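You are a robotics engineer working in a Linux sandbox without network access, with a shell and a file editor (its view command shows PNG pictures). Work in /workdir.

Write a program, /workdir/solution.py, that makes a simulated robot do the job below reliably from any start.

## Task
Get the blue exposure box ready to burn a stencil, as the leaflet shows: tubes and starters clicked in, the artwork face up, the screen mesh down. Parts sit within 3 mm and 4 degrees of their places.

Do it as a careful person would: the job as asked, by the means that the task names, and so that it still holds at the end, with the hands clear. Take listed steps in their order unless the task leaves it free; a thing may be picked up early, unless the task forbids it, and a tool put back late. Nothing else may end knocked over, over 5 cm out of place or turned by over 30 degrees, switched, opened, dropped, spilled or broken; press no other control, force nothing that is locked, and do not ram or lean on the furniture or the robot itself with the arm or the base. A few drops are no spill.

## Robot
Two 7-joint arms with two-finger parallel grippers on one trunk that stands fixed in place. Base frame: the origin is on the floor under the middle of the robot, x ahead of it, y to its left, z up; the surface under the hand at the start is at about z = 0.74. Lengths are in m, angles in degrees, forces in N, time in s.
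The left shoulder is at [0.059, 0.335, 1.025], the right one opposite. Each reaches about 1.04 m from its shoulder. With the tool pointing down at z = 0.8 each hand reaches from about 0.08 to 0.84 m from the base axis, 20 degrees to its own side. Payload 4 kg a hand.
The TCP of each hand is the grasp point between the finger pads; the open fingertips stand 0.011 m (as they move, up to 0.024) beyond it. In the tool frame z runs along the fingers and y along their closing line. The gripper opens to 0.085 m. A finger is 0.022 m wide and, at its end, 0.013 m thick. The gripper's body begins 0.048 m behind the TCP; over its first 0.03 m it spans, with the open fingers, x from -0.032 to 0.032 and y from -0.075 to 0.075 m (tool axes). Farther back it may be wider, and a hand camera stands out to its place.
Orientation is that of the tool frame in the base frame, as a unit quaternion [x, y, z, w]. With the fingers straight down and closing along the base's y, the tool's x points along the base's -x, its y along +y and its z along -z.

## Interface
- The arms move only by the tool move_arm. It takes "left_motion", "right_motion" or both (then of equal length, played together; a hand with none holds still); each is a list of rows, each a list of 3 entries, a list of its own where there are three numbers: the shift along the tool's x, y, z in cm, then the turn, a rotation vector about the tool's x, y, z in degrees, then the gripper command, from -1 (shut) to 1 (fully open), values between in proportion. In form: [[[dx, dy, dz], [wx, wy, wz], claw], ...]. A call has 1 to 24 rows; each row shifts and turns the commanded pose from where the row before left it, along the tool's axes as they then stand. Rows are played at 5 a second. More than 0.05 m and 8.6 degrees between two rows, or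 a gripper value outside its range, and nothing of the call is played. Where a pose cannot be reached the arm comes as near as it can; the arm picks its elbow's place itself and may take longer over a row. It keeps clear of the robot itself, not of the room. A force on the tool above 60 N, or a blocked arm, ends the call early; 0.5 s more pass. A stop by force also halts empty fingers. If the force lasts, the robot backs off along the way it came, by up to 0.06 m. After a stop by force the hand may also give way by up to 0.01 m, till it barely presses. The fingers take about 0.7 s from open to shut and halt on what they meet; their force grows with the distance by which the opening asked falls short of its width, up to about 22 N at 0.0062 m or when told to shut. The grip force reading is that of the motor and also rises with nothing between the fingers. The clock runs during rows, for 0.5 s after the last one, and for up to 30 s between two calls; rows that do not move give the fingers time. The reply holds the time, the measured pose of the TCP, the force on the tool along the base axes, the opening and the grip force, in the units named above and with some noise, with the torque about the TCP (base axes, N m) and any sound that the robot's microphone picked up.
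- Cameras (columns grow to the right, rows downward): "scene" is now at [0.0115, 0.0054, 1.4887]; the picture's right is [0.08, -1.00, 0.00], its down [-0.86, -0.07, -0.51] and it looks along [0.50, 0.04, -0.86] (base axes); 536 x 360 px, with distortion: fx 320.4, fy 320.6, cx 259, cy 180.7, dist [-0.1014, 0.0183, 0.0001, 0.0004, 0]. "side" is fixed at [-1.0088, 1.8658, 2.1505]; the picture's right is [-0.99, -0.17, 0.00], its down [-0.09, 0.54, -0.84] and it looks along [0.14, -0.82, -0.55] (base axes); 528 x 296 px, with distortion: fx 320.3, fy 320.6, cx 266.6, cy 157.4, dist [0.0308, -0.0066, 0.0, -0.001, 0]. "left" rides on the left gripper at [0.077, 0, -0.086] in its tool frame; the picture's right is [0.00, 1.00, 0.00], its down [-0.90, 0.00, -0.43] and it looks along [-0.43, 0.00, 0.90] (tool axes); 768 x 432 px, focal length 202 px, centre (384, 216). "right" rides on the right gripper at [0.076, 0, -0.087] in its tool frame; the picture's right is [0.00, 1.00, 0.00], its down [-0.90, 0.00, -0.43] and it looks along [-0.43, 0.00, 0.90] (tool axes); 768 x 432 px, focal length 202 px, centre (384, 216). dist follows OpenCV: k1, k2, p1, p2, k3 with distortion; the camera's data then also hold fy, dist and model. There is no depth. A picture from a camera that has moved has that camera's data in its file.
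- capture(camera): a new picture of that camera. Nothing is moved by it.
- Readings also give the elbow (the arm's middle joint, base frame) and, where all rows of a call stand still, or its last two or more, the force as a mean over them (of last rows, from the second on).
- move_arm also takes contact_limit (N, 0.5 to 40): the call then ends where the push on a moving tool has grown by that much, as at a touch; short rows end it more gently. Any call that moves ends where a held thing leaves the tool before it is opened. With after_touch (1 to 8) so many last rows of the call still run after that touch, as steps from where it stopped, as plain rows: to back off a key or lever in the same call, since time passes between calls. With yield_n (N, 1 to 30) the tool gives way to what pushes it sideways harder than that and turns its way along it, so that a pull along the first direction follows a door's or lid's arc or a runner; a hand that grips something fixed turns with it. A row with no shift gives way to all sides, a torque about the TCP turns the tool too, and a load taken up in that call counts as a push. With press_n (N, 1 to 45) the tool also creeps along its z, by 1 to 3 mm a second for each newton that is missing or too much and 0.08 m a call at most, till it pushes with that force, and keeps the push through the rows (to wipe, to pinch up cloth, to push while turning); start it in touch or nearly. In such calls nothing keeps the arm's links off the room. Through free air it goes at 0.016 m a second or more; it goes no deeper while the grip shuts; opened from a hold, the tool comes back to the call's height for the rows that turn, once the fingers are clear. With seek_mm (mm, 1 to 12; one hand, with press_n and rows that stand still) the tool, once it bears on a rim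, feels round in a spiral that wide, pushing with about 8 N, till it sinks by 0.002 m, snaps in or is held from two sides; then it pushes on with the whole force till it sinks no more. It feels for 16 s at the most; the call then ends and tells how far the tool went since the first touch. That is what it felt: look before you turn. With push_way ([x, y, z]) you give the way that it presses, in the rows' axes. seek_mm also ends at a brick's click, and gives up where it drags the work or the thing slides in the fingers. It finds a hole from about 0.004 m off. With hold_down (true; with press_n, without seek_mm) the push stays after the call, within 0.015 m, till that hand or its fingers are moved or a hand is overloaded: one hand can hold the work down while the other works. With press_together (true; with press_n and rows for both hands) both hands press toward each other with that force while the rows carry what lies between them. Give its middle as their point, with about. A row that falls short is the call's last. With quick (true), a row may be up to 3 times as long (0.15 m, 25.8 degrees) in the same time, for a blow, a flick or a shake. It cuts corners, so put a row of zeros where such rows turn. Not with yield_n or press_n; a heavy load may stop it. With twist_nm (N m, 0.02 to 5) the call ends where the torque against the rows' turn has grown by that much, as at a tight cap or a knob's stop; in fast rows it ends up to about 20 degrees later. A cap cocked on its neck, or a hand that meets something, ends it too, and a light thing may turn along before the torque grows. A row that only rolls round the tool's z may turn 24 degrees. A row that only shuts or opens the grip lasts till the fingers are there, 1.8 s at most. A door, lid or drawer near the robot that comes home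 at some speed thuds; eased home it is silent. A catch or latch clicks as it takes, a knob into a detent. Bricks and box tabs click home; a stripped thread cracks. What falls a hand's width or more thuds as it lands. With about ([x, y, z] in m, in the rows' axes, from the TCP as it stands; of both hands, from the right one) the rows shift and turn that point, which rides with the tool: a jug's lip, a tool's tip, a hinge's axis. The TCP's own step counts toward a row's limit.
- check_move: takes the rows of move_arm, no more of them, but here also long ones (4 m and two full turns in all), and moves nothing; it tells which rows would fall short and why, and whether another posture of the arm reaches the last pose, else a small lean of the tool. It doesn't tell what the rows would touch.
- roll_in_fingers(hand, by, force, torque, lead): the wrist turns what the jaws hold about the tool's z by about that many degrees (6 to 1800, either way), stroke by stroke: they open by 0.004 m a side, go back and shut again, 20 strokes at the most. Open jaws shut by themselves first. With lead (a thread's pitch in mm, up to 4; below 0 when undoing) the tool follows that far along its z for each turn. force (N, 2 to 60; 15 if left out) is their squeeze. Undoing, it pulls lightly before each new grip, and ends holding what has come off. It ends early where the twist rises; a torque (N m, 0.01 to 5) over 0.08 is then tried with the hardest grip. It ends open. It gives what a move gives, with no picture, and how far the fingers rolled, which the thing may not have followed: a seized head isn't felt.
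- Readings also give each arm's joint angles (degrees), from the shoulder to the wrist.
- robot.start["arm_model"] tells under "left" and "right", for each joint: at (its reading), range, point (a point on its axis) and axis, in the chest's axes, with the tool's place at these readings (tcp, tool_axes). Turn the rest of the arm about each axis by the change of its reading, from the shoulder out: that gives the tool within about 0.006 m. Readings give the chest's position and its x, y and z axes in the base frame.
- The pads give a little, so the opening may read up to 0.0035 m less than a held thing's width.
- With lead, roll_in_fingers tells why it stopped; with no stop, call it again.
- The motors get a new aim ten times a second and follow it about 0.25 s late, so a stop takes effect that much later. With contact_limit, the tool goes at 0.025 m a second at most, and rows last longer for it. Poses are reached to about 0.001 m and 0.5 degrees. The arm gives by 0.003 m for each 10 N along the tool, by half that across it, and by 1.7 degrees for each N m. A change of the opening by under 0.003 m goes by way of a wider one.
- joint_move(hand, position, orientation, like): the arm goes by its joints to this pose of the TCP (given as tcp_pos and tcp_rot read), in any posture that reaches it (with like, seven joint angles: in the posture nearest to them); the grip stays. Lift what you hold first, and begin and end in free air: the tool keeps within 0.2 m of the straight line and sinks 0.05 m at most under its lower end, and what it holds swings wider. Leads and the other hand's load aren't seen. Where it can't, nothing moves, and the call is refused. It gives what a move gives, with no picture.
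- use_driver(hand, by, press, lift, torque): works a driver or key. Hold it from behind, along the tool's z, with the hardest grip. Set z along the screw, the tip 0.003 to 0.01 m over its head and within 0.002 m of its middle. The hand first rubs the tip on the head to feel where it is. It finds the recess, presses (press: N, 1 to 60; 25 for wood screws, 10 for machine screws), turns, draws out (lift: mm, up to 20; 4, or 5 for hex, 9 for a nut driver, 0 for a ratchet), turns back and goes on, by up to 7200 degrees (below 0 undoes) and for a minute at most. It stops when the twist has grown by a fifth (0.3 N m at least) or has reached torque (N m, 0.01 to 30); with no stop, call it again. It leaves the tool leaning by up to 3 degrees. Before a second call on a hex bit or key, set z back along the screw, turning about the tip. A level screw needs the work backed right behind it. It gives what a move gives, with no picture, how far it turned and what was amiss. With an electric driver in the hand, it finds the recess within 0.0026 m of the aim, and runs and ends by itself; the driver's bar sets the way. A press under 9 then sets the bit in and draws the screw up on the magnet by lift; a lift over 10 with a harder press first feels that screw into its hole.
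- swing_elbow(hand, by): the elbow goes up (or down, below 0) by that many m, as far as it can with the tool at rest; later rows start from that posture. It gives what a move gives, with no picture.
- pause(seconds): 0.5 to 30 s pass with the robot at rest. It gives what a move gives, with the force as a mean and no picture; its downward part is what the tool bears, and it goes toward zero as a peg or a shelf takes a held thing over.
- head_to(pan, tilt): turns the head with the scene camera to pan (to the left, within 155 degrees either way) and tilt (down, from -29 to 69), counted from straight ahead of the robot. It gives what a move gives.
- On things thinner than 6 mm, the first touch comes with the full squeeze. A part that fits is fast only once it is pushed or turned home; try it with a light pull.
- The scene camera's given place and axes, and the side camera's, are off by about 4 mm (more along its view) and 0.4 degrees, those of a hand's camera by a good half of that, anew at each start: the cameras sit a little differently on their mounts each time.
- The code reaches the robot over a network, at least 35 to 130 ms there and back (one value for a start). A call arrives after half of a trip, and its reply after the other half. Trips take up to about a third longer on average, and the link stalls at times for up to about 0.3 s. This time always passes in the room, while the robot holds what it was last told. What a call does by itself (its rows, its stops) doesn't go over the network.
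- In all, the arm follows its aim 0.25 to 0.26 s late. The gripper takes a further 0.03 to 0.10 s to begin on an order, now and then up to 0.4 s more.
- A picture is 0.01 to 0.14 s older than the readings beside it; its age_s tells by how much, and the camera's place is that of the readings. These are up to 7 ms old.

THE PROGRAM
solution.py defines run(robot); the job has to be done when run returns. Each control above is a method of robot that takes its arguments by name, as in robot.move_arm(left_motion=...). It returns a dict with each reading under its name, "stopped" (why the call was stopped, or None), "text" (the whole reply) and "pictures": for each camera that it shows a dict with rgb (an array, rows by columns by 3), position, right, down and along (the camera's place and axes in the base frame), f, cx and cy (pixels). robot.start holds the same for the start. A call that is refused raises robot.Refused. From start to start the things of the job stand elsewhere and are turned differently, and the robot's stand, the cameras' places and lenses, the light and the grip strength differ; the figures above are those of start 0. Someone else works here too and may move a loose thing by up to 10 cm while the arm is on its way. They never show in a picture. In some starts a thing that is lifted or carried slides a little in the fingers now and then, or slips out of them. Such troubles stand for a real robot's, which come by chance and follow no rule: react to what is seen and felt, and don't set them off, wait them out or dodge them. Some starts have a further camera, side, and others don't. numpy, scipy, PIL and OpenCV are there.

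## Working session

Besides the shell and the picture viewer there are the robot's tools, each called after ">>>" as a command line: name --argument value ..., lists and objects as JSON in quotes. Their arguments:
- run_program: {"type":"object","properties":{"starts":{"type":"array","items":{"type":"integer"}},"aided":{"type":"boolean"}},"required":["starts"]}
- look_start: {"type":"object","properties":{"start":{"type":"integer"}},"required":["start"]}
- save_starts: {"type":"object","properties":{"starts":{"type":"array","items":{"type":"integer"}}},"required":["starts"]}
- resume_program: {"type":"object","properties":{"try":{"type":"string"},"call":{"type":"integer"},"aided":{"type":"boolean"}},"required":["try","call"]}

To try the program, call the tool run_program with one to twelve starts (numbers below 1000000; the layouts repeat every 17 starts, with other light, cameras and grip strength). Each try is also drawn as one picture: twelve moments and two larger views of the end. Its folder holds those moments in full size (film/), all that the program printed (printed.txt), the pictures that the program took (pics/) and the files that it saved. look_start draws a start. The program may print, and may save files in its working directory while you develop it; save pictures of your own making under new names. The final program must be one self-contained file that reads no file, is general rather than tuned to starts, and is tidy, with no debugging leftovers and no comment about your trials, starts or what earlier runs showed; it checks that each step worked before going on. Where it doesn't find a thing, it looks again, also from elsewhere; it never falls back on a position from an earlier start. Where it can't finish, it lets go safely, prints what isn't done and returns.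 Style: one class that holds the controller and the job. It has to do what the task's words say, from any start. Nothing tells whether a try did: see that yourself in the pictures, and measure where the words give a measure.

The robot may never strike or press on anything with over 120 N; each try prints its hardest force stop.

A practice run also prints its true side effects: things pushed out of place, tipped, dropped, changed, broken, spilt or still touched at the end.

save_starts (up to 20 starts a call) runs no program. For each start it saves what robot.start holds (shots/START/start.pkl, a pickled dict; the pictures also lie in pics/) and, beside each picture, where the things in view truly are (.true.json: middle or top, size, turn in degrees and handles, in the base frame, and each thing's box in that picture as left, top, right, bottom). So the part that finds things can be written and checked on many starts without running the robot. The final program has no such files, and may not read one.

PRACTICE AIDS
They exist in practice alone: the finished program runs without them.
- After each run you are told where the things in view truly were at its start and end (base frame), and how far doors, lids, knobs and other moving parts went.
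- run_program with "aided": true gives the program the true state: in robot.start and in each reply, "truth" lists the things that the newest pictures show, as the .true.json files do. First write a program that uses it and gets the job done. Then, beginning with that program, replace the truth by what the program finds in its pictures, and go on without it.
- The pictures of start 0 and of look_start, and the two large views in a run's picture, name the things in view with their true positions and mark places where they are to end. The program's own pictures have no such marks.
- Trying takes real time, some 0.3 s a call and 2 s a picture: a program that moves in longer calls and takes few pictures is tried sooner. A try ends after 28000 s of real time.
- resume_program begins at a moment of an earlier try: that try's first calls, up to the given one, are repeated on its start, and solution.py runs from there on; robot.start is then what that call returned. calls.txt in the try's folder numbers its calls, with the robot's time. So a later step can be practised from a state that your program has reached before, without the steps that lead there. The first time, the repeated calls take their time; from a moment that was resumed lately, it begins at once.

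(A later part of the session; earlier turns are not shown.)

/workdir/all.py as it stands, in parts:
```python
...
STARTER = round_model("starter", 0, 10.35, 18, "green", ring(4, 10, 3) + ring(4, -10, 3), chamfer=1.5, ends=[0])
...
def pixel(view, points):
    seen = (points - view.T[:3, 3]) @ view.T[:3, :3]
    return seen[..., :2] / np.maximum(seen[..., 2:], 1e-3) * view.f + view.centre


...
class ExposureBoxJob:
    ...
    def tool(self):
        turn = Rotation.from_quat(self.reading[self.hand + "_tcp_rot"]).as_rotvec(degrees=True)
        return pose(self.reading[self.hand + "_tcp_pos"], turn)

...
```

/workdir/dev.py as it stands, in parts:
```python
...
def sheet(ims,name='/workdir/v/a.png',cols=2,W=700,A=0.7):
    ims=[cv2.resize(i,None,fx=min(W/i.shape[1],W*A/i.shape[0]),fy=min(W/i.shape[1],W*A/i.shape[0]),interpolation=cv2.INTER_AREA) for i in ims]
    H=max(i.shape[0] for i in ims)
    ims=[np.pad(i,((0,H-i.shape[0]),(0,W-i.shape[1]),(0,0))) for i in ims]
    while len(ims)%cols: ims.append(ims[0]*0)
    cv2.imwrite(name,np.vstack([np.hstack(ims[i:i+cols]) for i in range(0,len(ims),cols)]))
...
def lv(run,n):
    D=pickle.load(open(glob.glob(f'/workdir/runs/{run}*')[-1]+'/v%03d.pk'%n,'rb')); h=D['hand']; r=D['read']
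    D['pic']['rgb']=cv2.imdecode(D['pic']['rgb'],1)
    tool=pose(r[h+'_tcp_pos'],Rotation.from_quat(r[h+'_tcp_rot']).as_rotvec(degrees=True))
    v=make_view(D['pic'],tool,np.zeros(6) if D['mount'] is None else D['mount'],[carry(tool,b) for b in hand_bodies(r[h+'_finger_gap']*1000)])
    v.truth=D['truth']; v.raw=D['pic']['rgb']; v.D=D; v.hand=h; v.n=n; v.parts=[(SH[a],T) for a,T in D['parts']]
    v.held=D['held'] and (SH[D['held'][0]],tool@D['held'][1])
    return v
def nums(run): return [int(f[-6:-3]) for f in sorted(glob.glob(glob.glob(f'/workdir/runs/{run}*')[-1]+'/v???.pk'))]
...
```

```bash
cd /workdir; for s in 98 101 102; do echo == $s; grep -E "DROPPED|SETBACK|REFUSED|LOST|CHECK|END|ASIDE|plan |found starter|stroke|down|OBST|gap|at grip" runs/032_start$s/log.txt | cut -c1-150; done
```

```text
== 98
 74 found starter 0.86 [ 0.37 -0.15  0.76] up 1.00 e(0.0 0.1 0.3)
 74 found starter 0.82 [ 0.45 -0.38  0.76] up 1.00 e(-0.1 0.5 1.0)
 74 plan starter right 2.0 [0.   0.   0.02] gc 0.0 tilt 2 roll 14
 80 plan starter right 5.0 [0.   0.   0.02] gc 0.0 tilt 0 roll -49
 87  at grip False [-0.2 -0.3 -0.1|-0.1 -0.0 -0.7]
 88  gap 20.7
 90 DROPPED starter
 92 LOST at [ 0.44 -0.02  0.83] gap 0.2
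 92 SETBACK the starter slipped out of the fingers
105 found starter 0.68 [ 0.45 -0.03  0.75] up -0.04 e(1.7 -1.0 -0.9)
105 plan starter right 5.2 [0.   0.   0.03] gc 1.0 tilt 3 roll -65
112 plan starter right 8.2 [0.   0.   0.03] gc 1.0 tilt 0 roll -91
118  at grip False [0.2 -0.1 -0.0|1.0 0.1 -2.6]
120  gap 21.0
135  down True True h -0.0 [-0.1 -0.1 0.2|0.1 -0.0 0.0]
143 CHECK starter 1.3 mm 1.4 deg [ 0.2 -0.  -1.3] [ 0.2 -0. ] True
143 PLAN ASIDE starter left 39.3 [-0.02  0.    0.01] gc 10.8 tilt 5 roll -104
153 PLAN ASIDE starter left 42.9 [-0.02  0.    0.01] gc 11.1 tilt 22 roll -104
159  at grip False [0.4 0.1 0.0|1.0 -0.2 0.6]
160  gap 20.6
161 PLAN ASIDE starter right 33.1 [-0.02 -0.    0.01] gc 2.2 tilt 31 roll 153
161 ASIDE [ 0.61 -0.04  0.76] up 0.0 12 tilt 12
163 DROPPED starter
165 LOST at [ 0.55 -0.04  0.81] gap 0.0
165 SETBACK the starter slipped out of the fingers
177 found starter 0.80 [0.51 0.04 0.75] up -0.02 e(-0.7 -0.6 -1.0)
177 PLAN ASIDE starter right 38.0 [-0.02  0.   -0.  ] gc 10.4 tilt 13 roll -113
189 PLAN ASIDE starter right 41.0 [-0.02  0.   -0.  ] gc 10.4 tilt 12 roll -114
195  at grip False [-0.0 -0.1 0.0|-0.5 -0.9 0.2]
196  gap 20.7
197 PLAN ASIDE starter right 32.7 [-0.02 -0.    0.01] gc 2.2 tilt 31 roll -80
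197 ASIDE [ 0.45 -0.16  0.76] up 0.0 12 tilt 12
207 PLAN ASIDE starter right 33.4 [-0.02 -0.    0.01] gc 2.2 tilt 31 roll -81
213 PLAN ASIDE starter right 36.0 [-0.02 -0.    0.01] gc 2.2 tilt 28 roll -81
219  at grip False [0.2 -0.2 -0.2|0.3 0.4 0.1]
220  gap 20.8
221 plan starter left 3.8 [0.   0.   0.02] gc 0.0 tilt 0 roll -65
221 ASIDE [0.59 0.   0.77] up 1.0 8 tilt 60
231 plan starter left 3.9 [0.   0.   0.02] gc 0.0 tilt 0 roll -20
244 plan starter left 6.9 [0.   0.   0.02] gc 0.0 tilt 0 roll 74
251  at grip False [0.0 -0.0 -0.0|-1.2 1.0 0.5]
252  gap 20.9
267  down False False h -0.2 [0.2 -0.2 0.0|0.5 -0.2 0.2]
282  down True False h -0.0 [0.1 -0.3 -0.5|0.1 -0.3 0.0]
285 PLAN ASIDE starter right 35.5 [-0.01 -0.   -0.03] gc 2.2 tilt 30 roll -58
285 ASIDE [ 0.51 -0.04  0.77] up -1.0 12 tilt 0
292 SETBACK the starter went in wrong end first and didn't click
308 found starter 0.80 [ 0.51 -0.04  0.76] up -1.00 e(-1.0 -0.7 1.4)
308 PLAN ASIDE starter right 35.6 [-0.01 -0.   -0.03] gc 2.2 tilt 30 roll -81
319 PLAN ASIDE starter right 35.1 [0.   0.   0.03] gc 1.0 tilt 0 roll -14
326  at grip False [0.1 0.2 -0.2|-0.3 -0.3 -0.3]
327  gap 21.1
328 plan starter left 8.3 [-0.01  0.    0.02] gc 0.6 tilt 15 roll 92
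328 ASIDE [0.59 0.   0.77] up 1.0 12 tilt 0
334 plan starter left 8.3 [-0.01  0.    0.02] gc 0.6 tilt 15 roll 91
344 plan starter left 11.3 [-0.01  0.    0.02] gc 0.6 tilt 15 roll 91
350  at grip False [0.1 0.1 0.4|0.3 1.0 -0.1]
351  gap 20.2
364  down True False h 0.2 [-0.0 -0.1 0.0|-0.2 -0.0 -0.1]
379  down True False h 0.3 [-0.2 0.2 -0.3|0.5 -0.2 -0.5]
382 PLAN ASIDE starter right 38.5 [-0.01 -0.   -0.03] gc 2.2 tilt 30 roll -100
382 ASIDE [0.59 0.   0.77] up -1.0 12 tilt 15
389 SETBACK the starter went in wrong end first and didn't click
400 found starter 0.81 [0.59 0.   0.76] up -1.00 e(-0.9 -0.4 2.0)
400 PLAN ASIDE starter right 38.6 [-0.01 -0.   -0.03] gc 2.2 tilt 30 roll -99
413 PLAN ASIDE starter right 38.2 [0.01 0.   0.02] gc 0.6 tilt 15 roll 61
423  at grip False [-0.2 -0.3 0.2|1.1 0.6 -0.3]
424  gap 21.1
425 plan starter left 11.7 [-0.01  0.    0.03] gc 1.6 tilt 15 roll 69
425 ASIDE [0.59 0.   0.77] up 1.0 12 tilt 15
430 plan starter left 11.7 [0.01 0.   0.03] gc 1.6 tilt 15 roll 32
440 plan starter left 14.8 [0.01 0.   0.03] gc 1.6 tilt 15 roll 27
446  at grip False [-0.1 -0.1 0.2|-0.6 0.3 0.4]
447  gap 20.8
460  down True False h 1.4 [0.3 0.1 -0.0|0.9 -0.0 -1.3]
476  down True False h 7.3 [-0.1 0.1 0.0|1.7 -0.5 -7.1]
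479 PLAN ASIDE starter left 41.5 [-0.01 -0.   -0.03] gc 2.2 tilt 30 roll 100
479 ASIDE [0.59 0.   0.77] up -1.0 12 tilt 15
485 SETBACK the starter went in wrong end first and didn't click
495 found starter 0.82 [ 0.59 -0.    0.76] up -1.00 e(-0.4 -0.6 1.5)
495 PLAN ASIDE starter right 41.6 [-0.01 -0.   -0.03] gc 2.2 tilt 30 roll -98
508 PLAN ASIDE starter right 42.2 [-0.01  0.    0.03] gc 1.6 tilt 15 roll -94
514  at grip False [0.2 -0.2 -0.1|0.9 0.1 0.3]
515  gap 20.8
516 plan starter left 15.8 [0.   0.   0.02] gc 0.0 tilt 0 roll -95
516 ASIDE [0.59 0.   0.77] up 1.0 12 tilt 15
521 plan starter left 15.9 [0.   0.   0.02] gc 0.0 tilt 0 roll -50
532 plan starter left 18.9 [0.   0.   0.02] gc 0.0 tilt 0 roll 88
540  at grip False [0.1 0.1 0.0|1.8 0.8 -0.1]
541  gap 20.7
556  down True False h 0.4 [-0.4 0.0 -0.1|0.4 -1.0 -0.4]
571  down True False h 0.2 [-0.2 0.0 -0.2|0.2 -0.2 -0.2]
574 PLAN ASIDE starter right 44.5 [-0.01 -0.   -0.03] gc 2.2 tilt 30 roll -80
574 ASIDE [0.59 0.   0.77] up -1.0 12 tilt 0
581 SETBACK the starter went in wrong end first and didn't click
581 END real 1682 s, sim 1196.0 elbows (0.4371, 230) (0.4261, 3)
== 101
 79 found starter 0.82 [ 0.5  -0.32  0.77] up 1.00 e(0.2 0.5 0.4)
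 79 found starter 0.82 [ 0.47 -0.07  0.76] up 1.00 e(0.4 -0.6 0.6)
 79 plan starter left 1.4 [0.   0.   0.02] gc 0.0 tilt 0 roll 66
 90 plan starter left 4.4 [0.   0.   0.02] gc 0.0 tilt 0 roll 17
 97  at grip False [-0.3 0.1 0.2|1.2 0.6 -0.6]
 98  gap 20.7
103 DROPPED starter
105 LOST at [0.64 0.03 0.86] gap 0.1
105 SETBACK the starter slipped out of the fingers
118 found starter 0.77 [0.58 0.04 0.76] up -0.05 e(-0.8 -0.3 -1.5)
118 plan starter right 3.9 [0.01 0.   0.03] gc 1.6 tilt 13 roll 88
128 plan starter right 7.1 [0.01 0.   0.03] gc 1.6 tilt 15 roll 96
134  at grip False [0.0 0.2 -0.2|-1.2 -0.6 0.9]
136  gap 20.8
144 SETBACK the box isn't where it was
185 found starter 0.84 [ 0.5  -0.32  0.77] up 1.00 e(0.2 -1.2 -1.4)
216 found starter 0.83 [ 0.5  -0.32  0.77] up 1.00 e(0.7 -0.4 -0.1)
216 found starter 0.69 [0.58 0.04 0.77] up 0.05 e(1.4 -0.0 -0.1)
216 PLAN ASIDE starter left 42.7 [-0.02  0.    0.  ] gc 10.4 tilt 10 roll 12
224 PLAN ASIDE starter left 45.6 [-0.02  0.   -0.01] gc 10.8 tilt 1 roll 12
230  at grip False [-0.3 -0.2 0.1|0.5 -0.5 -0.5]
231  gap 20.6
232 PLAN ASIDE starter right 33.6 [-0.02 -0.    0.01] gc 2.2 tilt 31 roll 104
232 ASIDE [0.47 0.04 0.76] up 0.0 12 tilt 0
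237 PLAN ASIDE starter right 34.4 [-0.02 -0.    0.01] gc 2.2 tilt 31 roll 104
247 PLAN ASIDE starter right 37.1 [-0.02 -0.    0.01] gc 2.2 tilt 30 roll 104
252  at grip False [-0.1 0.1 0.1|-0.9 1.0 0.6]
253  gap 20.8
254 plan starter left 7.0 [0.   0.   0.03] gc 1.0 tilt 0 roll -93
254 ASIDE [0.47 0.12 0.77] up 1.0 10 tilt 60
264 plan starter left 7.1 [0.   0.   0.03] gc 1.0 tilt 0 roll -71
275 plan starter left 10.1 [0.   0.   0.03] gc 1.0 tilt 0 roll -1
282  at grip False [-0.4 -0.4 -0.3|1.3 0.4 -0.8]
284  gap 20.7
297  down True False h 0.3 [-0.2 -0.1 0.0|-0.3 -0.4 -0.3]
312  down False False h 0.2 [0.0 0.1 -0.2|0.6 -0.9 -0.2]
315 PLAN ASIDE starter right 35.9 [-0.01 -0.   -0.03] gc 2.2 tilt 30 roll -72
315 ASIDE [0.47 0.06 0.77] up -1.0 12 tilt 0
321 SETBACK the starter went in wrong end first and didn't click
333 found starter 0.79 [0.47 0.07 0.76] up -1.00 e(-0.5 -1.0 1.3)
333 plan starter right 9.3 [-0.01  0.    0.02] gc 0.6 tilt 14 roll -96
345 plan starter right 12.3 [-0.01  0.    0.02] gc 0.6 tilt 15 roll -78
351  at grip False [-0.1 -0.1 -0.1|-0.9 -0.3 -0.2]
352  gap 21.3
366  down True True h -0.8 [-0.3 -0.2 0.1|0.6 0.3 0.7]
374 CHECK starter 0.6 mm 0.0 deg [ 0.5 -0.4  0.1] [ 0.5 -0.4] True
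374 PLAN ASIDE starter left 29.6 [-0.01 -0.   -0.03] gc 2.2 tilt 30 roll 9
385 PLAN ASIDE starter left 28.1 [0.   0.   0.02] gc 0.0 tilt 0 roll -20
391  at grip False [0.2 0.2 -0.3|0.1 -0.1 1.5]
393  gap 20.7
394 plan starter right 1.1 [0.   0.   0.03] gc 1.0 tilt 0 roll -86
394 ASIDE [0.47 0.02 0.77] up 1.0 12 tilt 0
399 plan starter right 1.1 [0.   0.   0.03] gc 1.0 tilt 0 roll -78
409 plan starter right 4.1 [0.   0.   0.03] gc 1.0 tilt 0 roll -53
415  at grip False [-0.0 -0.1 0.0|-0.3 0.3 0.5]
416  gap 20.8
417 DROPPED starter
419 LOST at [0.47 0.03 0.8 ] gap 0.0
419 SETBACK the starter slipped out of the fingers
432 found starter 0.83 [0.47 0.03 0.76] up 1.00 e(1.1 -0.1 1.2)
432 plan starter right 5.4 [0.01 0.   0.02] gc 0.6 tilt 15 roll -39
438 plan starter right 8.4 [0.01 0.   0.02] gc 0.6 tilt 15 roll -37
444  at grip False [-0.0 -0.3 -0.0|0.7 0.1 -0.5]
445  gap 20.9
460  down True False h 2.7 [0.1 0.0 -0.0|0.7 -0.3 -2.6]
475  down True False h 8.9 [0.2 -0.1 0.0|3.0 -0.0 -8.4]
490  down True False h 3.9 [0.0 -0.2 -0.1|-0.9 1.8 -4.1]
504  down True False h 7.3 [0.1 0.1 0.0|0.8 0.0 -7.2]
507 SETBACK the starter didn't go into its seat
525 found starter 0.81 [0.47 0.03 0.76] up 1.00 e(1.3 -0.7 -0.1)
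525 plan starter left 5.9 [0.01 0.   0.03] gc 1.6 tilt 15 roll 38
536 plan starter left 8.7 [-0.01  0.    0.02] gc 0.6 tilt 15 roll 13
543  at grip False [0.1 0.1 0.2|0.8 -0.1 0.4]
544  gap 20.7
557  down True False h 0.3 [0.1 0.3 -0.0|-0.2 -0.1 -0.3]
572  down True False h -0.2 [-0.2 -0.1 0.0|0.6 0.1 0.0]
575 PLAN ASIDE starter left 35.5 [-0.01 -0.   -0.03] gc 2.2 tilt 30 roll -2
575 ASIDE [0.47 0.1  0.77] up -1.0 12 tilt 15
581 SETBACK the starter went in wrong end first and didn't click
581 END real 1651 s, sim 1175.6 elbows (0.4557, 149) (0.4031, 158)
== 102
 80 found starter 0.87 [ 0.47 -0.43  0.76] up 1.00 e(0.7 1.9 0.9)
 80 found starter 0.82 [ 0.47 -0.37  0.76] up 1.00 e(-0.2 2.0 1.8)
 80 plan starter right 0.9 [0.   0.   0.02] gc 0.0 tilt 2 roll -99
 88 plan starter right 3.9 [0.   0.   0.02] gc 0.0 tilt 0 roll 82
 97  at grip False [0.1 -0.2 0.1|0.3 0.4 -0.0]
 98  gap 20.9
103 DROPPED starter
105 LOST at [ 0.51 -0.04  0.86] gap 0.0
105 SETBACK the starter slipped out of the fingers
118 found starter 0.59 [ 0.5  -0.07  0.77] up 0.97 e(1.0 0.3 5.0)
118 plan starter right 4.1 [0.   0.   0.03] gc 1.0 tilt 3 roll -66
123 plan starter right 7.1 [0.   0.   0.03] gc 1.0 tilt 0 roll -59
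129  at grip False [-0.3 0.2 0.2|-0.0 0.2 -0.3]
130  gap 21.1
144  down True True h 0.2 [0.0 -0.3 0.1|0.2 0.0 -0.2]
152 CHECK starter 0.8 mm 2.5 deg [ 0.4 -0.3 -0.6] [ 0.4 -0.3] True
152 plan starter right 10.2 [0.01 0.   0.02] gc 2.2 tilt 15 roll 58
159 plan starter right 13.7 [0.01 0.   0.02] gc 2.2 tilt 11 roll 57
161 SETBACK the starter isn't where it was
171 found starter 0.65 [ 0.5  -0.07  0.76] up 0.95 e(0.6 1.0 -0.5)
171 plan starter left 13.4 [-0.01  0.    0.02] gc 2.2 tilt 11 roll -43
183 plan starter left 13.5 [-0.01  0.    0.02] gc 2.2 tilt 8 roll -50
189  at grip False [-0.1 -0.2 0.3|0.6 -0.0 0.8]
190  gap 20.9
197 DROPPED starter
199 LOST at [0.49 0.09 0.86] gap 0.1
199 SETBACK the starter slipped out of the fingers
208 found starter 0.81 [0.48 0.03 0.77] up -0.02 e(0.3 -0.8 -0.0)
208 PLAN ASIDE starter left 42.4 [-0.02  0.    0.01] gc 10.8 tilt 3 roll -38
215 PLAN ASIDE starter left 46.0 [-0.02  0.    0.01] gc 10.8 tilt 3 roll -38
220  at grip False [0.1 -0.3 -0.1|-0.3 -0.3 0.4]
221  gap 20.7
222 PLAN ASIDE starter right 32.6 [-0.02 -0.    0.01] gc 2.2 tilt 30 roll 7
222 ASIDE [ 0.51 -0.15  0.76] up 0.0 12 tilt 0
229 PLAN ASIDE starter right 33.4 [-0.02 -0.    0.01] gc 2.2 tilt 30 roll 7
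239 PLAN ASIDE starter right 36.2 [-0.02 -0.    0.01] gc 2.2 tilt 30 roll 9
245  at grip False [-0.2 -0.1 0.2|0.3 -0.4 -0.6]
246  gap 20.5
247 plan starter right 7.9 [0.   0.   0.02] gc 0.0 tilt 0 roll -89
247 ASIDE [ 0.49 -0.17  0.77] up 1.0 4 tilt 60
257 plan starter right 8.0 [0.   0.   0.02] gc 0.0 tilt 0 roll 16
264 plan starter right 11.0 [0.   0.   0.02] gc 0.0 tilt 0 roll -43
272  at grip False [0.2 -0.2 -0.0|-1.2 0.2 -0.3]
273  gap 20.7
287  down True False h -0.9 [0.1 0.2 -0.2|-0.3 0.1 0.9]
302  down True False h 5.9 [0.1 -0.3 0.0|0.3 0.6 -5.9]
305 PLAN ASIDE starter left 37.0 [-0.01 -0.   -0.03] gc 2.2 tilt 30 roll 96
305 ASIDE [ 0.53 -0.13  0.77] up -1.0 12 tilt 0
311 SETBACK the starter went in wrong end first and didn't click
321 found starter 0.65 [ 0.53 -0.13  0.76] up -1.00 e(0.2 0.9 -3.8)
321 PLAN ASIDE starter left 37.2 [-0.01 -0.   -0.03] gc 2.2 tilt 30 roll 96
334 PLAN ASIDE starter left 36.8 [0.01 0.   0.02] gc 0.6 tilt 15 roll -43
342  at grip False [0.0 -0.0 -0.2|-0.0 -0.3 0.1]
343  gap 21.1
344 plan starter right 11.1 [0.   0.   0.03] gc 1.0 tilt 0 roll -25
344 ASIDE [ 0.55 -0.11  0.77] up 1.0 12 tilt 15
349 plan starter right 11.2 [0.   0.   0.03] gc 1.0 tilt 0 roll 58
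359 plan starter right 14.2 [0.   0.   0.03] gc 1.0 tilt 2 roll 75
365  at grip False [0.2 -0.1 -0.1|0.5 0.5 0.2]
366  gap 21.0
380  down True False h -0.3 [0.0 0.1 -0.0|0.1 0.0 0.3]
392  down True False h 1.3 [-0.0 0.3 -0.0|0.3 0.3 -1.3]
395 PLAN ASIDE starter left 40.0 [-0.01 -0.   -0.03] gc 2.2 tilt 30 roll 99
395 ASIDE [ 0.53 -0.13  0.77] up -1.0 12 tilt 0
401 SETBACK the starter went in wrong end first and didn't click
412 found starter 0.69 [ 0.53 -0.13  0.76] up -1.00 e(1.1 1.5 -3.8)
412 PLAN ASIDE starter left 40.2 [-0.01 -0.   -0.03] gc 2.2 tilt 29 roll 96
425 PLAN ASIDE starter left 39.8 [-0.01  0.    0.02] gc 0.6 tilt 15 roll 98
431  at grip False [-0.2 -0.2 0.0|0.5 -0.2 0.5]
432  gap 20.7
433 plan starter left 14.7 [0.01 0.   0.03] gc 1.6 tilt 15 roll 17
433 ASIDE [ 0.61 -0.01  0.77] up 1.0 12 tilt 15
438 plan starter left 14.8 [0.01 0.   0.03] gc 1.6 tilt 15 roll -104
444 plan starter left 17.8 [0.01 0.   0.03] gc 1.6 tilt 15 roll 17
451  at grip False [0.1 -0.1 0.0|-0.3 -0.4 0.9]
453  gap 20.7
464  down True False h -0.1 [-0.0 -0.0 -0.0|-0.2 0.5 0.0]
476  down True False h -0.5 [-0.1 0.1 0.0|-0.4 -0.4 0.5]
479 PLAN ASIDE starter right 41.5 [-0.01 -0.   -0.03] gc 2.2 tilt 30 roll -9
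479 ASIDE [ 0.53 -0.13  0.77] up -1.0 12 tilt 15
487 SETBACK the starter went in wrong end first and didn't click
498 found starter 0.71 [ 0.53 -0.13  0.76] up -1.00 e(0.8 -0.7 -2.7)
498 PLAN ASIDE starter right 41.4 [-0.01 -0.   -0.03] gc 2.2 tilt 29 roll -97
510 PLAN ASIDE starter right 42.2 [-0.01  0.    0.03] gc 1.6 tilt 15 roll -81
516  at grip False [0.1 -0.1 0.2|0.2 -0.1 0.7]
517  gap 21.4
518 plan starter right 19.9 [0.   0.   0.02] gc 0.0 tilt 0 roll 95
518 ASIDE [ 0.55 -0.11  0.77] up 1.0 12 tilt 15
523 plan starter right 20.0 [0.   0.   0.02] gc 0.0 tilt 0 roll 87
531 plan starter right 23.0 [0.   0.   0.02] gc 0.0 tilt 0 roll 93
536  at grip False [-0.2 0.4 -0.1|0.3 0.7 -0.0]
537  gap 20.8
552  down True False h 0.5 [-0.1 0.0 -0.0|0.3 -0.4 -0.5]
567  down True False h 0.4 [-0.0 -0.4 -0.0|0.2 0.0 -0.4]
570 PLAN ASIDE starter left 46.0 [-0.01 -0.   -0.03] gc 2.2 tilt 30 roll 95
570 ASIDE [ 0.53 -0.13  0.77] up -1.0 12 tilt 0
576 SETBACK the starter went in wrong end first and didn't click
576 END real 1611 s, sim 1168.5 elbows (0.452, 96) (0.3871, 19)
```

```bash
cd /workdir; cat src/b_vision.py
```

```text
# ---------------------------------------------------------------- pictures

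# colour: log of red over green, log of blue over green, width, least brightness
COLOURS = {"blue": (-0.22, 0.3, 0.2, 10), "wood": (0.18, -0.32, 0.13, 40), "white": (0.01, -0.01, 0.09, 135),
           "teal": (-0.66, 0.17, 0.25, 25), "red": (0.9, -0.1, 0.35, 30), "green": (-0.55, -0.38, 0.22, 15),
           "grey": (0.03, -0.02, 0.1, 20)}


def make_view(picture, tool, mount, covered):
    """A hand camera's picture with its slopes; covered holds convex bodies that block the sight."""
    rgb = cv2.GaussianBlur(picture["rgb"].astype(np.float32), (0, 0), 0.6)
    given = pose(picture["position"])
    given[:3, :3] = Rotation.from_matrix(np.c_[picture["right"], picture["down"], picture["along"]]).as_matrix()
    view = SimpleNamespace(
        tool=tool, given=given, T=nudged(given, mount), f=picture["f"], rgb=rgb, maps={}, load=[],
        centre=np.array([picture["cx"], picture["cy"]]), free=np.zeros(rgb.shape[:2], np.float32),
        dx=cv2.Scharr(rgb, cv2.CV_32F, 1, 0) / 32, dy=cv2.Scharr(rgb, cv2.CV_32F, 0, 1) / 32)
    view.free[3:-3, 3:-3] = 1
    for body in covered:
        outline = cv2.convexHull(np.clip(pixel(view, body), -3000, 3000).astype(np.int32))
        cv2.fillConvexPoly(view.free, outline, 0)
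        cv2.polylines(view.free, [outline], True, 0, 5)
    return view


def pixel(view, points):
    seen = (points - view.T[:3, 3]) @ view.T[:3, :3]
    return seen[..., :2] / np.maximum(seen[..., 2:], 1e-3) * view.f + view.centre


def pick(image, uv):
    """The image's values at a table of pixel places; zero outside."""
    return cv2.remap(image, uv.astype(np.float32), None, cv2.INTER_LINEAR)


def tint(view, colour):
    """How well each pixel agrees with a colour, from 0 to 1."""
    if colour not in view.maps:
        red, blue, width, least = COLOURS[colour]
        r, g, b = cv2.split(np.log(view.rgb + 8))
        off = ((r - g - red) ** 2 + (b - g - blue) ** 2) / width ** 2
        view.maps[colour] = np.clip(view.rgb.max(2) / least * 3 - 2.4, 0, 1) / (1 + off ** 2) * view.free
    return view.maps[colour]


def doubled(dx, dy):
    """Slopes as vectors of twice their angle, which makes both signs of an edge alike."""
    flat, slant, power = [a.sum(-1) for a in (dx * dx - dy * dy, 2 * dx * dy, dx * dx + dy * dy)]
    return np.stack([flat, slant], -1) / (power[..., None] + 60)


def doubled_normal(way):
    x, y = np.moveaxis(unit(way[..., :2]), -1, 0)
    return np.stack([y * y - x * x, -2 * x * y], -1)


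def grain(view, blur):
    if blur not in view.maps:
        view.maps[blur] = cv2.GaussianBlur(doubled(view.dx, view.dy) * view.free[..., None], (0, 0), blur)
    return view.maps[blur]


def hidden(shape, points, eye, skin=0.15 * MM):
    """Which points the shape's solids hide from the eye (all in the shape's frame)."""
    ray = eye - points
    ray[np.abs(ray) < 1e-9] = 1e-9
    a = (shape.blocks[:, None, 0::2] + skin - points) / ray
    b = (shape.blocks[:, None, 1::2] - skin - points) / ray
    near, far = np.minimum(a, b).max(2), np.maximum(a, b).min(2)
    out = ((near < far) & (far > 0) & (near < 1)).any(0)
    for x, y, bore, radius, z0, z1 in shape.drums:
        t0, t1 = np.clip(np.sort((np.array([[z0 + skin], [z1 - skin]]) - points[:, 2]) / ray[:, 2], 0), 0, 1)
        start, way = points[:, :2] - (x, y), ray[:, :2]
        nearest = np.clip(-(start * way).sum(1) / (way * way).sum(1), t0, t1)
        r0, r1, least = (np.linalg.norm(start + way * t[:, None], axis=1) for t in (t0, t1, nearest))
        out |= (t1 > t0) & (least < radius - skin) & (np.maximum(r0, r1) > bore + skin)
    return out


def outline(shape, eye):
    """Edge points and their directions as they are seen from the eye (in the shape's frame)."""
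    toward = eye - shape.points
    faint = ((shape.points * toward)[:, :2].sum(1) > 0) & (shape.points[:, 2] * toward[:, 2] > 0) & shape.blunt
    points, ways = [shape.points[~faint]], [shape.ways[~faint]]
    for x, y, _, radius, z0, z1 in shape.drums:
        count = min(int((z1 - z0) / shape.step), 32)
        heights = z0 + (z1 - z0) * (np.arange(count) + 0.5) / count
        half = np.arccos(min(1.0, radius / (np.hypot(eye[0] - x, eye[1] - y) + 1e-9)))
        for a in np.arctan2(eye[1] - y, eye[0] - x) + np.array([-half, half]):
            points.append((x + radius * np.cos(a), y + radius * np.sin(a), 0) + np.outer(heights, UP))
            ways.append(np.tile(UP, (count, 1)))
    points, ways = np.vstack(points), np.vstack(ways)
    shown = ~hidden(shape, points, eye)
    return points[shown], ways[shown]


def in_sight(view, points, others):
    shown = pick(view.free, pixel(view, points)[None])[0] > 0.99
    eye = view.T[:3, 3]
    for shape, T in [*others, *view.load]:
        rays = unit(points - eye)
        off = np.linalg.norm(np.cross(rays, T[:3, 3] - eye), axis=1)
        doubt = shown & (off < shape.size)
        if doubt.any():
            shown[doubt] = ~hidden(shape, carry(inv(T), points[doubt]), carry(inv(T), [eye])[0], 0.4 * MM)
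    return shown


def visible(view, shape, T, others):
    """The shape's edge points that the view should show, and their normals in the picture."""
    points, ways = outline(shape, carry(inv(T), [view.T[:3, 3]])[0])
    shown = in_sight(view, carry(T, points), others)
    points, ways = points[shown], ways[shown]
    along = pixel(view, carry(T, points + ways * 1e-4)) - pixel(view, carry(T, points))
    return points, unit(along[:, ::-1] * (1, -1))


def match(view, T, points, normals, reach):
    """For each edge point the nearest clear edge of the picture across it, within reach pixels."""
    uv = pixel(view, carry(T, points))
    steps = np.arange(-reach - 0.5, reach + 0.6, 0.5)
    line = uv[:, None] + normals[:, None] * steps[:, None]
    dx, dy = pick(view.dx, line), pick(view.dy, line)
    nx, ny = normals.T[:, :, None, None]
    across, along = np.linalg.norm(dx * nx + dy * ny, axis=2), np.linalg.norm(dx * ny - dy * nx, axis=2)
    mid = across[:, 1:-1]
    peak = (mid >= across[:, :-2]) & (mid > across[:, 2:]) & (mid > 1.2 * along[:, 1:-1])
    k = (peak * mid / (mid + 8) * np.exp(-(steps[1:-1] / reach) ** 2)).argmax(1)
    i = np.arange(len(k))
    a, b, c = across[i, k], across[i, k + 1], across[i, k + 2]
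    off = steps[k + 1] + 0.25 * np.clip((a - c) / np.minimum(a - 2 * b + c, -1e-6), -1, 1)
    return SimpleNamespace(view=view, points=points, normals=normals, at=uv + normals * off[:, None],
                           off=off, sure=peak[i, k] * b ** 2 / (b ** 2 + along[i, k + 1] ** 2 + 9))


def misses(found, T):
    """How far (pixels) the matched edges lie from the shape at pose T."""
    return ((pixel(found.view, carry(T, found.points)) - found.at) * found.normals).sum(-1)


def solve(misses_of, sure, pull, stiffness, scale):
    """The small step that makes the misses least, with outliers ignored and a pull to the prior."""
    base = misses_of(np.zeros(len(pull)))
    slope = np.stack([misses_of(e) - base for e in np.eye(len(pull)) * 1e-6], 1) / 1e-6
    step = np.zeros(len(pull))
    for _ in range(5):
        weighted = slope.T * sure / (1 + ((base + slope @ step) / scale) ** 2) ** 2
        step = np.linalg.solve(weighted @ slope + np.diag(stiffness), stiffness * pull - weighted @ base)
    return step


def fit(shape, T, views, others=(), sigma=spread(15, 20), prior=None, pivot=np.eye(4), reaches=(3, 2, 1.5, 1.5)):
    """The pose near T at which the shape's edges meet those of the views; score tells how well.

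    sigma tells how far it may be from the prior, in the axes of the pivot (a pose in the shape's frame).
    """
    prior = T if prior is None else prior
    seen = [(view, *visible(view, shape, T, others)) for view in views]
    seen = [s for s in seen if len(s[1]) >= 20]
    if not seen:
        return SimpleNamespace(T=T, score=0.0, count=0, matches=[])
    back = inv(pivot)
    for reach in reaches:
        found = [match(view, T, points, normals, reach) for view, points, normals in seen]
        sure = np.concatenate([f.sure for f in found])
        step = solve(lambda step: np.concatenate([misses(f, nudged(T @ pivot, step) @ back) for f in found]),
                     sure, step_between(T @ pivot, prior @ pivot), 0.5 / sigma ** 2, 0.4 * reach)
        T = nudged(T @ pivot, step) @ back
    hits = sure / (1 + (np.concatenate([misses(f, T) for f in found]) / 0.9) ** 4)
    return SimpleNamespace(T=T, score=hits.mean() * colour_share(shape, T, views, others),
                           count=len(hits), matches=found)


def coloured(points, colour, views, others, unseen):
    """How well the views agree with a colour at these points; unseen where none of them is in sight."""
    values = np.concatenate([pick(tint(view, colour), pixel(view, points)[None])[0][in_sight(view, points, others)]
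                             for view in views])
    return values.mean() if len(values) else unseen


def colour_share(shape, T, views, others):
    """1 where the shape shows its colours, less where it doesn't."""
    return np.prod([min(1.0, 0.3 + 1.4 * coloured(carry(T, points), colour, views, others, 1.0))
                    for colour, points in shape.tints])


def settle(shape, T, views, others, sigma, pivot=np.eye(4)):
    """A pose within about sigma of T whose edges lie on those of the views, by a shrinking cloud of trials."""
    random = np.random.default_rng(0)
    middle, scatter = np.zeros(6), np.diag(sigma ** 2)
    for blur in (2.5, 2.5, 2.5, 1.2, 1.2, 1.2, 1.2):
        steps = random.multivariate_normal(middle, scatter, 300)
        trials, centre = (nudged(T @ pivot, step) @ inv(pivot) for step in (steps, middle))
        total, count = np.zeros(len(steps)), 1
        for view in views:
            points, normals = visible(view, shape, centre, others)
            if len(points) >= 20:
                some = slice(None, None, len(points) // 100 + 1)
                edge = pick(grain(view, blur), pixel(view, carry(trials, points[some])))
                total -= (edge * doubled_normal(normals[some])).sum((1, 2))
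                count += edge.shape[1]
        best = steps[np.argsort(0.002 * ((steps / sigma) ** 2).sum(1) - total / count)[:24]]
        middle, scatter = best.mean(0), 1.2 * np.cov(best.T) + 0.03 * scatter
    return nudged(T @ pivot, middle) @ inv(pivot)


def centred(T, views, others):
    """A tube's poses along its axis at which its even glass seems to end at the darker caps, with their merits."""
    step, inner, outer = 0.25 * MM, 64, 20
    shifts = np.arange(-100, 101) * step
    merit = np.zeros(len(shifts))
    for view, end in product(views, (1, -1)):
        facing = np.radians(heading(carry(inv(T), [view.T[:3, 3]])[0]) + np.array([-62, -48, -32, 32, 48, 62]))
        z = end * (GLASS * MM + shifts[0] + step * (np.arange(-inner, len(shifts) + outer - 1) + 0.5))
        lines = carry(T, np.stack(np.broadcast_arrays(
            7.7 * MM * np.cos(facing)[:, None], 7.7 * MM * np.sin(facing)[:, None], z), -1))
        light = np.log(pick(view.rgb, pixel(view, lines)).mean(-1) + 8)
        light[~in_sight(view, lines.reshape(-1, 3), others).reshape(light.shape)] = np.nan
        runs = np.lib.stride_tricks.sliding_window_view(light, inner + outer, axis=1)
        glass, cap = runs[..., :inner], runs[..., inner:]
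        sharpness = np.linalg.norm(np.diff(pixel(view, lines[0, [0, -1]]), axis=0)) / abs(z[-1] - z[0]) * MM
        drop = np.nan_to_num(glass.mean(-1) - cap.mean(-1) - glass.std(-1))
        merit += (drop / (np.abs(drop).max(1, keepdims=True) + 0.25)).sum(0)[::end] * sharpness
    merit /= 1 + (shifts / 0.02) ** 2
    peaks = np.flatnonzero((merit == maximum_filter1d(merit, 25)) & (merit > 0.45 * max(merit.max(), 1e-3)))
    return [(merit[i], T @ pose(UP * shifts[i])) for i in peaks] or [(1.0, T)]


def measure(shape, T, views, others=(), sigma=spread(5, 4), pivot=np.eye(4)):
    """The best fit of a shape that lies within about sigma of T."""
    best = max((fit(shape, start, views, others, 2 * sigma, T, pivot)
                for start in (T, settle(shape, T, views, others, sigma, pivot))), key=lambda f: f.score)
    if shape is TUBE:
        along = np.r_[np.zeros(3), np.abs(pivot[2, :3])] > 0.7
        fits = [(merit, fit(shape, start, views, others, np.where(along, 0.1 * MM, 2 * sigma), None, pivot, (2, 1.5)))
                for merit, start in centred(best.T, views, others)]
        return max(fits, key=lambda pair: pair[0] * pair[1].score ** 2)[1]
    rivals = [fit(shape, best.T @ lure, views, others, 2 * sigma, T, pivot) for lure in shape.lures]
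    return max([best] + rivals, key=lambda f: f.score)


def straightened(shape, found, views, others):
    """A small tilt is hard to see: a part counts as level where that fits nearly as well."""
    if abs(found.T[2, 2]) > 0.98:
        straight = fit(shape, levelled(found.T), views, others, spread((FIXED, FIXED, 2), 3))
        if straight.score > found.score - (0.04 if shape.round else 0.025):
            return straight
    return found


def in_fingers(shape, T, view, others):
    """The fit of a part that was gripped at T, and whether it has clearly sunk or slid from there."""
    pivot = inv(T) @ view.tool
    firm = measure(shape, T, [view], others, spread((0.3, 0.15, 0.3), (0.4, 0.3, 0.08)), pivot)
    sunk = max((fit(shape, raised(T, -drop * MM), [view], others, spread(0.3, (0.3, 0.6, 1.5)), None, pivot)
                for drop in np.arange(2.5, 15, 2.5)), key=lambda f: f.score)
    slid = measure(shape, T, [view], others, spread((1.5, 7, 1.5), (5, 0.5, 5)), pivot)
    best = firm
    for rival, doubt in ((sunk, 4), (slid, 10)):
        if rival.score > best.score + 0.05 + doubt / (rival.count + 1):
            best = rival
    log('  held', '%.2f' % firm.score, S6(step_between(T @ pivot, firm.T @ pivot)), '| %.2f %.2f' % (sunk.score, slid.score), '' if best is firm else 'MOVED ' + S6(step_between(T @ pivot, best.T @ pivot)), firm.count, ERR(shape, T, view.tool))  #DEV
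    return best.T, best is not firm


def unexplained(view, things):
    """A copy of a view in which the edges of known things are blanked out."""
    rest = copy(view)
    rest.free, rest.maps = view.free.copy(), {}
    for shape, T in things:
        points = visible(view, shape, T, [thing for thing in things if thing[1] is not T])[0]
        for u, v in pixel(view, carry(T, points)).round().astype(int):
            cv2.circle(rest.free, (u, v), 2, 0, -1)
    return rest


def plan_views(views, middle, half, cell):
    """A function that gives the views' edges or a colour as a map of a level plane, mean over the views."""
    x, y = (np.arange(c - h, c + h, cell) for c, h in zip(middle, half))
    plane = np.stack([*np.meshgrid(x, y), np.zeros((len(y), len(x)))], -1).astype(np.float32)
    maps = {}

    def layer(level, colour=None):
        if (level, colour) not in maps:
            total, count = 0.0, 0.4
            for view in views:
                uv = pixel(view, plane + (TABLE + level * cell) * UP)
                steep = (view.T[2, 3] - TABLE) / np.linalg.norm(plane + TABLE * UP - view.T[:3, 3], axis=2)
                weight = (cv2.erode(pick(view.free, uv), None) * steep ** 4).astype(np.float32)[..., None]
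                if colour:
                    value = pick(tint(view, colour), uv)[..., None]
                else:
                    image = pick(view.rgb, uv)
                    value = doubled(*(cv2.Sobel(image, -1, *d) / 10 for d in ((1, 0), (0, 1))))
                total, count = total + value * weight, count + weight
            maps[level, colour] = [cv2.GaussianBlur(m, (0, 0), 0.6) for m in np.moveaxis(total / count, -1, 0)]
        return maps[level, colour]

    layer.plane, layer.cell = plane, cell
    return layer


def sweep(shape, rests, layer, others, count, apart):
    """The places on a map where the shape, in one of these poses over the table, is likeliest.

    apart tells whether it stands out from the ground by its colour.
    """
    rows, columns = layer.plane.shape[:2]
    best, which = np.zeros((rows, columns), np.float32), np.zeros((rows, columns), int)

    def add(total, image, point, weight):
        dx, dy = np.round(point[:2] / layer.cell).astype(int)
        shifted = image[max(0, dy):rows - max(0, -dy), max(0, dx):columns - max(0, -dx)]
        total[max(0, -dy):rows - max(0, dy), max(0, -dx):columns - max(0, dx)] += shifted * np.float32(weight)

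    for index, T in enumerate(rests):
        points, ways = outline(shape, carry(inv(T), [UP * 50])[0])
        points, ways = carry(T, points), ways @ T[:3, :3].T
        level = np.flatnonzero(np.abs(ways[:, 2]) < 0.7)
        if shape.round:
            rise = points - points[level, None]
            level = level[~((np.linalg.norm(rise[..., :2], axis=2) < 1.2 * MM) & (rise[..., 2] > 4 * MM)).any(1)]
        some = level[::len(level) // 60 + 1]
        total = np.zeros((rows, columns), np.float32)
        for point, normal in zip(points[some], doubled_normal(ways[some])):
            for image, weight in zip(layer(round(point[2] / layer.cell)), normal):
                add(total, image, point, weight / len(some))
        for colour, where in shape.tints:
            for point in carry(T, where):
                add(total, layer(round(point[2] / layer.cell), colour)[0], point, 0.3 / len(where) / len(shape.tints))
        for point in carry(T, shape.beside) if apart else ():
            add(total, layer(round(T[2, 3] / layer.cell), shape.tints[0][0])[0], point, -0.6 / len(shape.beside))
        which[total > best] = index
        best = np.maximum(best, total)
    found = []
    for _ in range(20 * count):
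        row, column = np.unravel_index(best.argmax(), best.shape)
        T = pose(layer.plane[row, column] + TABLE * UP) @ rests[which[row, column]]
        cv2.circle(best, (int(column), int(row)), int(0.25 * shape.size / layer.cell) + 2, 0, -1)
        if not collides(shape, T, others):
            found.append(T)
        if len(found) == count:
            break
    return found


def over_box(T, box):
    return np.all(np.abs((inv(box) @ T)[:2, 3]) < BOX.points.max(0)[:2])


def credit(shape, found, views, others):
    """How far a fit can be trusted to be a loose part that lies in the open."""
    if found.count == 0 or collides(shape, found.T, others):
        return 0.0
    bare = sum(len(visible(view, shape, found.T, ())[0]) for view in views)
    sides = carry(min(found.T @ shape.twins, key=lambda T: T[2, 0]), shape.beside).reshape(-1, 3, 3)
    alike = max([coloured(points, shape.tints[0][0], views, (), 0.0) for points in sides], default=0.0)
    on_white = any(other is BOX and over_box(found.T, T) for other, T in others)
    contrast = np.clip(1.15 - alike, 0.85 if on_white else 0.6, 1.0)
    return found.score * min(1.0, 1.8 * found.count / max(bare, 1)) * contrast


def search(shape, rests, views, layer, others, count, apart=True):
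    """The fits of a shape at its likeliest places on a map."""
    return [measure(shape, T, views, others) for T in sweep(shape, rests, layer, others, count, apart)]


def calibrate(views, T):
    """The step from a hand camera's given place to its true one, from views of the box on the table."""
    alone = [fit(BOX, settle(BOX, T, [view], (), spread(1, 4)), [view]) for view in views]
    found = [f.matches[0] for f in alone if f.count > 300 and f.score > 0.5]
    if len(found) < 3:
        return None
    level = raised(levelled(T), TABLE - T[2, 3])
    sigma = np.r_[spread(0.2, 5), spread((0.03, 0.03, 5), (20, 20, 0.05))]
    both = np.zeros(12)

    def all_misses(step):
        for f in found:
            f.view.T = nudged(f.view.given, (both + step)[:6])
        return np.concatenate([misses(f, nudged(level, (both + step)[6:])) for f in found])

    for scale in (100, 10, 3, 1.5):
        both += solve(all_misses, np.concatenate([f.sure for f in found]), -both, 5 / sigma ** 2, scale)
    return both[:6] if np.median(np.abs(all_misses(0))) < 0.5 else None


def stereo(one, other):
    """Points of the room (base frame) from two views taken a few centimetres apart."""
    base = other.T[:3, 3] - one.T[:3, 3]
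    right = unit(base)
    below = unit(np.cross(-UP, right))
    axes = np.c_[right, below, np.cross(right, below)]
    focal, middle = 150.0, np.array([360, 130])
    u, v = np.meshgrid(np.arange(2 * middle[0]), np.arange(2 * middle[1]))
    rays = np.stack([(u - middle[0]) / focal, (v - middle[1]) / focal, np.ones(u.shape)], -1) @ axes.T
    greys, free = [], []
    for view in (one, other):
        uv = pixel(view, view.T[:3, 3] + rays)
        greys.append(pick(view.rgb, uv).astype(np.uint8))
        free.append(cv2.erode(pick(view.free, uv), np.ones((7, 7))) > 0.99)
    matcher = cv2.StereoSGBM_create(0, 64, 5, P1=400, P2=3000, disp12MaxDiff=1, uniquenessRatio=20,
                                    speckleWindowSize=150, speckleRange=1)
    shift = matcher.compute(*greys) / 16
    lively = cv2.blur(np.abs(cv2.Sobel(greys[0], cv2.CV_32F, 1, 0)).sum(2), (3, 3)) > 24
    good = (shift > 4) & lively & free[0] & free[1][v, np.clip(u - shift, 0, u).astype(int)]
    return one.T[:3, 3] + rays[good] * (focal * np.linalg.norm(base) / shift[good])[:, None]


def distance(shape, points):
    """Signed distance of points (in the shape's frame) from its solids."""
    p = points[..., None, :]
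    outside = [np.maximum(shape.blocks[:, 0::2] - p, p - shape.blocks[:, 1::2])]
    x, y, bore, radius, z0, z1 = shape.drums.T
    r = np.hypot(p[..., 0] - x, p[..., 1] - y)
    outside.append(np.stack([np.maximum(r - radius, np.where(bore > 0, bore - r, -1)),
                             np.maximum(z0 - p[..., 2], p[..., 2] - z1)], -1))
    return np.concatenate([np.linalg.norm(np.maximum(d, 0), axis=-1) + np.minimum(d.max(-1), 0)
                           for d in outside], -1).min(-1)


def collides(shape, T, others):
    """Whether a shape at T would be well inside the table or one of the others."""
    points = carry(T, np.vstack([shape.points, shape.points * 0.6]))
    return points[:, 2].min() < TABLE - 14 * MM or any(
        np.linalg.norm(T[:3, 3] - To[:3, 3]) < shape.size + other.size
        and np.mean(distance(other, carry(inv(To), points)) < -1.5 * MM) > 0.04 for other, To in others)
```

```bash
cd /workdir; cat dev.py; ls runs/032_start98 | head -5; ls runs/032_start98/v*.pk | sed 's/.*v//; s/.pk//' | tr '\n' ' '
```

```text
import glob,pickle,sys,time,os,re
SRC=''.join(open(f).read() for f in sorted(glob.glob('/workdir/src/*.py')))
exec(compile(SRC,'/workdir/all.py','exec')); open('/workdir/all.py','w').write(SRC)
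import traceback
log=lambda *a:print(*a) if a[0]=="REFUSED" else None; ERR=lambda *a:""; keep=dump=log
np.set_printoptions(precision=2,suppress=True,linewidth=200)
NAMES={'box':'exposure box','deck':'window deck','artwork':'artwork plate','screen':'coated screen','pad':'pressure pad','tube':'lamp tube','starter':'lamp starter','weight':'ring weight'}
MID={'box':31,'deck':15.5,'artwork':3,'screen':10,'pad':27.5,'tube':0,'starter':0,'weight':0}
def loadv(f,mount=None):
    D=pickle.load(open(f,'rb')); h=D['hand']; r=D['read']
    tool=pose(r[h+'_tcp_pos'],Rotation.from_quat(r[h+'_tcp_rot']).as_rotvec(degrees=True))
    v=make_view(D['pic'],tool,np.zeros(6) if mount is None else mount[h],[carry(tool,b) for b in hand_bodies(r[h+'_finger_gap']*1000)])
    v.hand=h; v.truth=D['truth']; v.name=os.path.basename(f)[:-4]; v.raw=D['pic']['rgb']; v.D=D
    return v
def truths(views):
    out={}
    for v in views:
        for t in v.truth or []:
            if 'size' in t: out[t['name'],tuple(t['centre'])]=t
    return list(out.values())
def err(shape,T,tr):
    c=carry(T,[[0,0,MID[shape.name]*MM]])[0]
    ts=[t for t in tr if t['name']==NAMES[shape.name]]
    if not ts: return np.full(3,999.),0,None
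    t=min(ts,key=lambda t:np.linalg.norm(c-t['centre']))
    if shape.name=='tube': a=wrap(2*(heading(T[:3,2])-t['yaw']))/2
    elif shape.round: a=min(angle(T[:3,2],UP),angle(T[:3,2],-UP))-t['tilt']
    elif shape.name=='box': a=wrap(heading(T[:3,0])-t['yaw'])
    else: a=wrap(2*(heading(T[:3,0])-t['yaw']))/2
    return (c-t['centre'])*1000,a,t
def draw(v,items,S=2,crop=True,others=()):
    im=cv2.resize(v.raw[:,:,::-1],None,fx=S,fy=S,interpolation=cv2.INTER_CUBIC); U=[]
    im[cv2.resize(v.free,None,fx=S,fy=S)<0.5]+=np.array([40,0,0],np.uint8)
    for sh,T in items:
        P,n=visible(v,sh,T,others)
        if not len(P): continue
        m=match(v,T,P,n,1.5); uv=pixel(v,carry(T,P)); U.append(uv)
        for p,o,s in zip(uv,m.off,m.sure):
            cv2.circle(im,tuple(((p+0.5)*S-0.5).round().astype(int)),0 if S<3 else 1,(0,255,0) if s>0.5 and abs(o)<0.8 else (0,0,255),-1)
    if crop and U:
        uv=np.vstack(U); lo=np.maximum((uv.min(0)-20)*S,0).astype(int); hi=((uv.max(0)+20)*S).astype(int); im=im[lo[1]:hi[1],lo[0]:hi[0]]
    return im
def sheet(ims,name='/workdir/v/a.png',cols=2,W=700,A=0.7):
    ims=[cv2.resize(i,None,fx=min(W/i.shape[1],W*A/i.shape[0]),fy=min(W/i.shape[1],W*A/i.shape[0]),interpolation=cv2.INTER_AREA) for i in ims]
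    H=max(i.shape[0] for i in ims)
    ims=[np.pad(i,((0,H-i.shape[0]),(0,W-i.shape[1]),(0,0))) for i in ims]
    while len(ims)%cols: ims.append(ims[0]*0)
    cv2.imwrite(name,np.vstack([np.hstack(ims[i:i+cols]) for i in range(0,len(ims),cols)]))
def rundir(s): return [d for d in sorted(glob.glob(f'/workdir/runs/*_start{s}')) if glob.glob(d+'/*survey*')][0]
SH={s.name:s for s in (BOX,DECK,SCREEN,PAD,ARTWORK,TUBE,STARTER,WEIGHT)}
def allv(s):
    m=pickle.load(open(rundir(s)+'/mount.pk','rb'))
    return [loadv(f,m) for f in sorted(glob.glob(rundir(s)+'/*.pkl'))]
def tpose(sh,t):
    if sh is TUBE: return pose(t['centre'],[0,0,t['yaw']])@pose(turn=(0,90,0))
    return pose(np.array(t['centre'])-[0,0,MID[sh.name]*MM],[0,0,t['yaw']])
def lv(run,n):
    D=pickle.load(open(glob.glob(f'/workdir/runs/{run}*')[-1]+'/v%03d.pk'%n,'rb')); h=D['hand']; r=D['read']
    D['pic']['rgb']=cv2.imdecode(D['pic']['rgb'],1)
    tool=pose(r[h+'_tcp_pos'],Rotation.from_quat(r[h+'_tcp_rot']).as_rotvec(degrees=True))
    v=make_view(D['pic'],tool,np.zeros(6) if D['mount'] is None else D['mount'],[carry(tool,b) for b in hand_bodies(r[h+'_finger_gap']*1000)])
    v.truth=D['truth']; v.raw=D['pic']['rgb']; v.D=D; v.hand=h; v.n=n; v.parts=[(SH[a],T) for a,T in D['parts']]
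    v.held=D['held'] and (SH[D['held'][0]],tool@D['held'][1])
    return v
def nums(run): return [int(f[-6:-3]) for f in sorted(glob.glob(glob.glob(f'/workdir/runs/{run}*')[-1]+'/v???.pk'))]
S6=lambda s:'[%.1f %.1f %.1f|%.1f %.1f %.1f]'%(*np.degrees(s[:3]),*(s[3:]*1000))
def state(run,n):
    S=pickle.load(open(glob.glob(f'/workdir/runs/{run}*')[-1]+'/s%03d.pk'%n,'rb'))
    job=ExposureBoxJob(SimpleNamespace(start={})); job.hand=S['hand']; job.mounts=S['mounts']; job.clutter=S['clutter']
    job.stack=[SimpleNamespace(shape=SH[a],T=T) for a,T in S['stack']]; job.loose=[SimpleNamespace(shape=SH[a],T=T) for a,T in S['loose']]
    return job
def mapim(job,S=4):
    H=np.maximum(job.clutter,0); K=heights_of(job.others())
    im=np.dstack([np.clip((K-0.72)/0.12,0,1)*(K>0),np.clip((K-0.72)/0.12,0,1)*(K>0),np.clip((H-0.66)/0.25,0,1)])*255
    return cv2.resize(im[30:210,30:340][::-1,::-1].astype(np.uint8),None,fx=S,fy=S,interpolation=cv2.INTER_NEAREST)
calls.txt
film
film.png
log.txt
pics
011 013 016 018 021 023 027 029 032 034 037 039 044 047 051 055 064 067 070 074 078 080 083 098 101 105 110 112 114 125 127 130 136 141 143 151 153 155 170 173 177 187 189 191 211 213 215 242 244 247 257 259 262 269 272 274 277 284 300 304 308 317 319 322 342 344 346 354 356 359 366 369 371 374 381 393 396 400 411 413 419 438 440 442 452 455 458 462 465 467 471 478 489 492 495 506 508 510 530 532 536 546 548 551 558 561 563 566 573 
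```

```bash
cd /workdir; cat > t40.py <<'E'
from dev import *
ims=[]
for run,ns in (('032_start98',(78,80,83,242,244,247,211,213,215,110,112,114)),('032_start102',(86,88,93,262,264,268))):
  al=nums(run)
  for n in ns:
    n=min(al,key=lambda k:abs(k-n))
    v=lv(run,n)
    c=[(np.linalg.norm(T[:3,3]-v.tool[:3,3]),T) for s,T in v.parts if s is STARTER]
    T=min(c,key=first)[1]
    u=pixel(v,T[:3,3][None])[0].astype(int)
    r=40
    im=np.pad(v.raw,((r,r),(r,r),(0,0)))[max(u[1],0):u[1]+2*r,max(u[0],0):u[0]+2*r,::-1]
    if im.shape[:2]!=(2*r,2*r): continue
    im=cv2.resize(im,None,fx=3,fy=3,interpolation=cv2.INTER_CUBIC); cv2.putText(im,str(n),(3,15),0,0.5,(0,0,255)); ims.append(im)
sheet(ims,cols=6,W=240,A=1)
E
python t40.py
```

```text
(no output)
```

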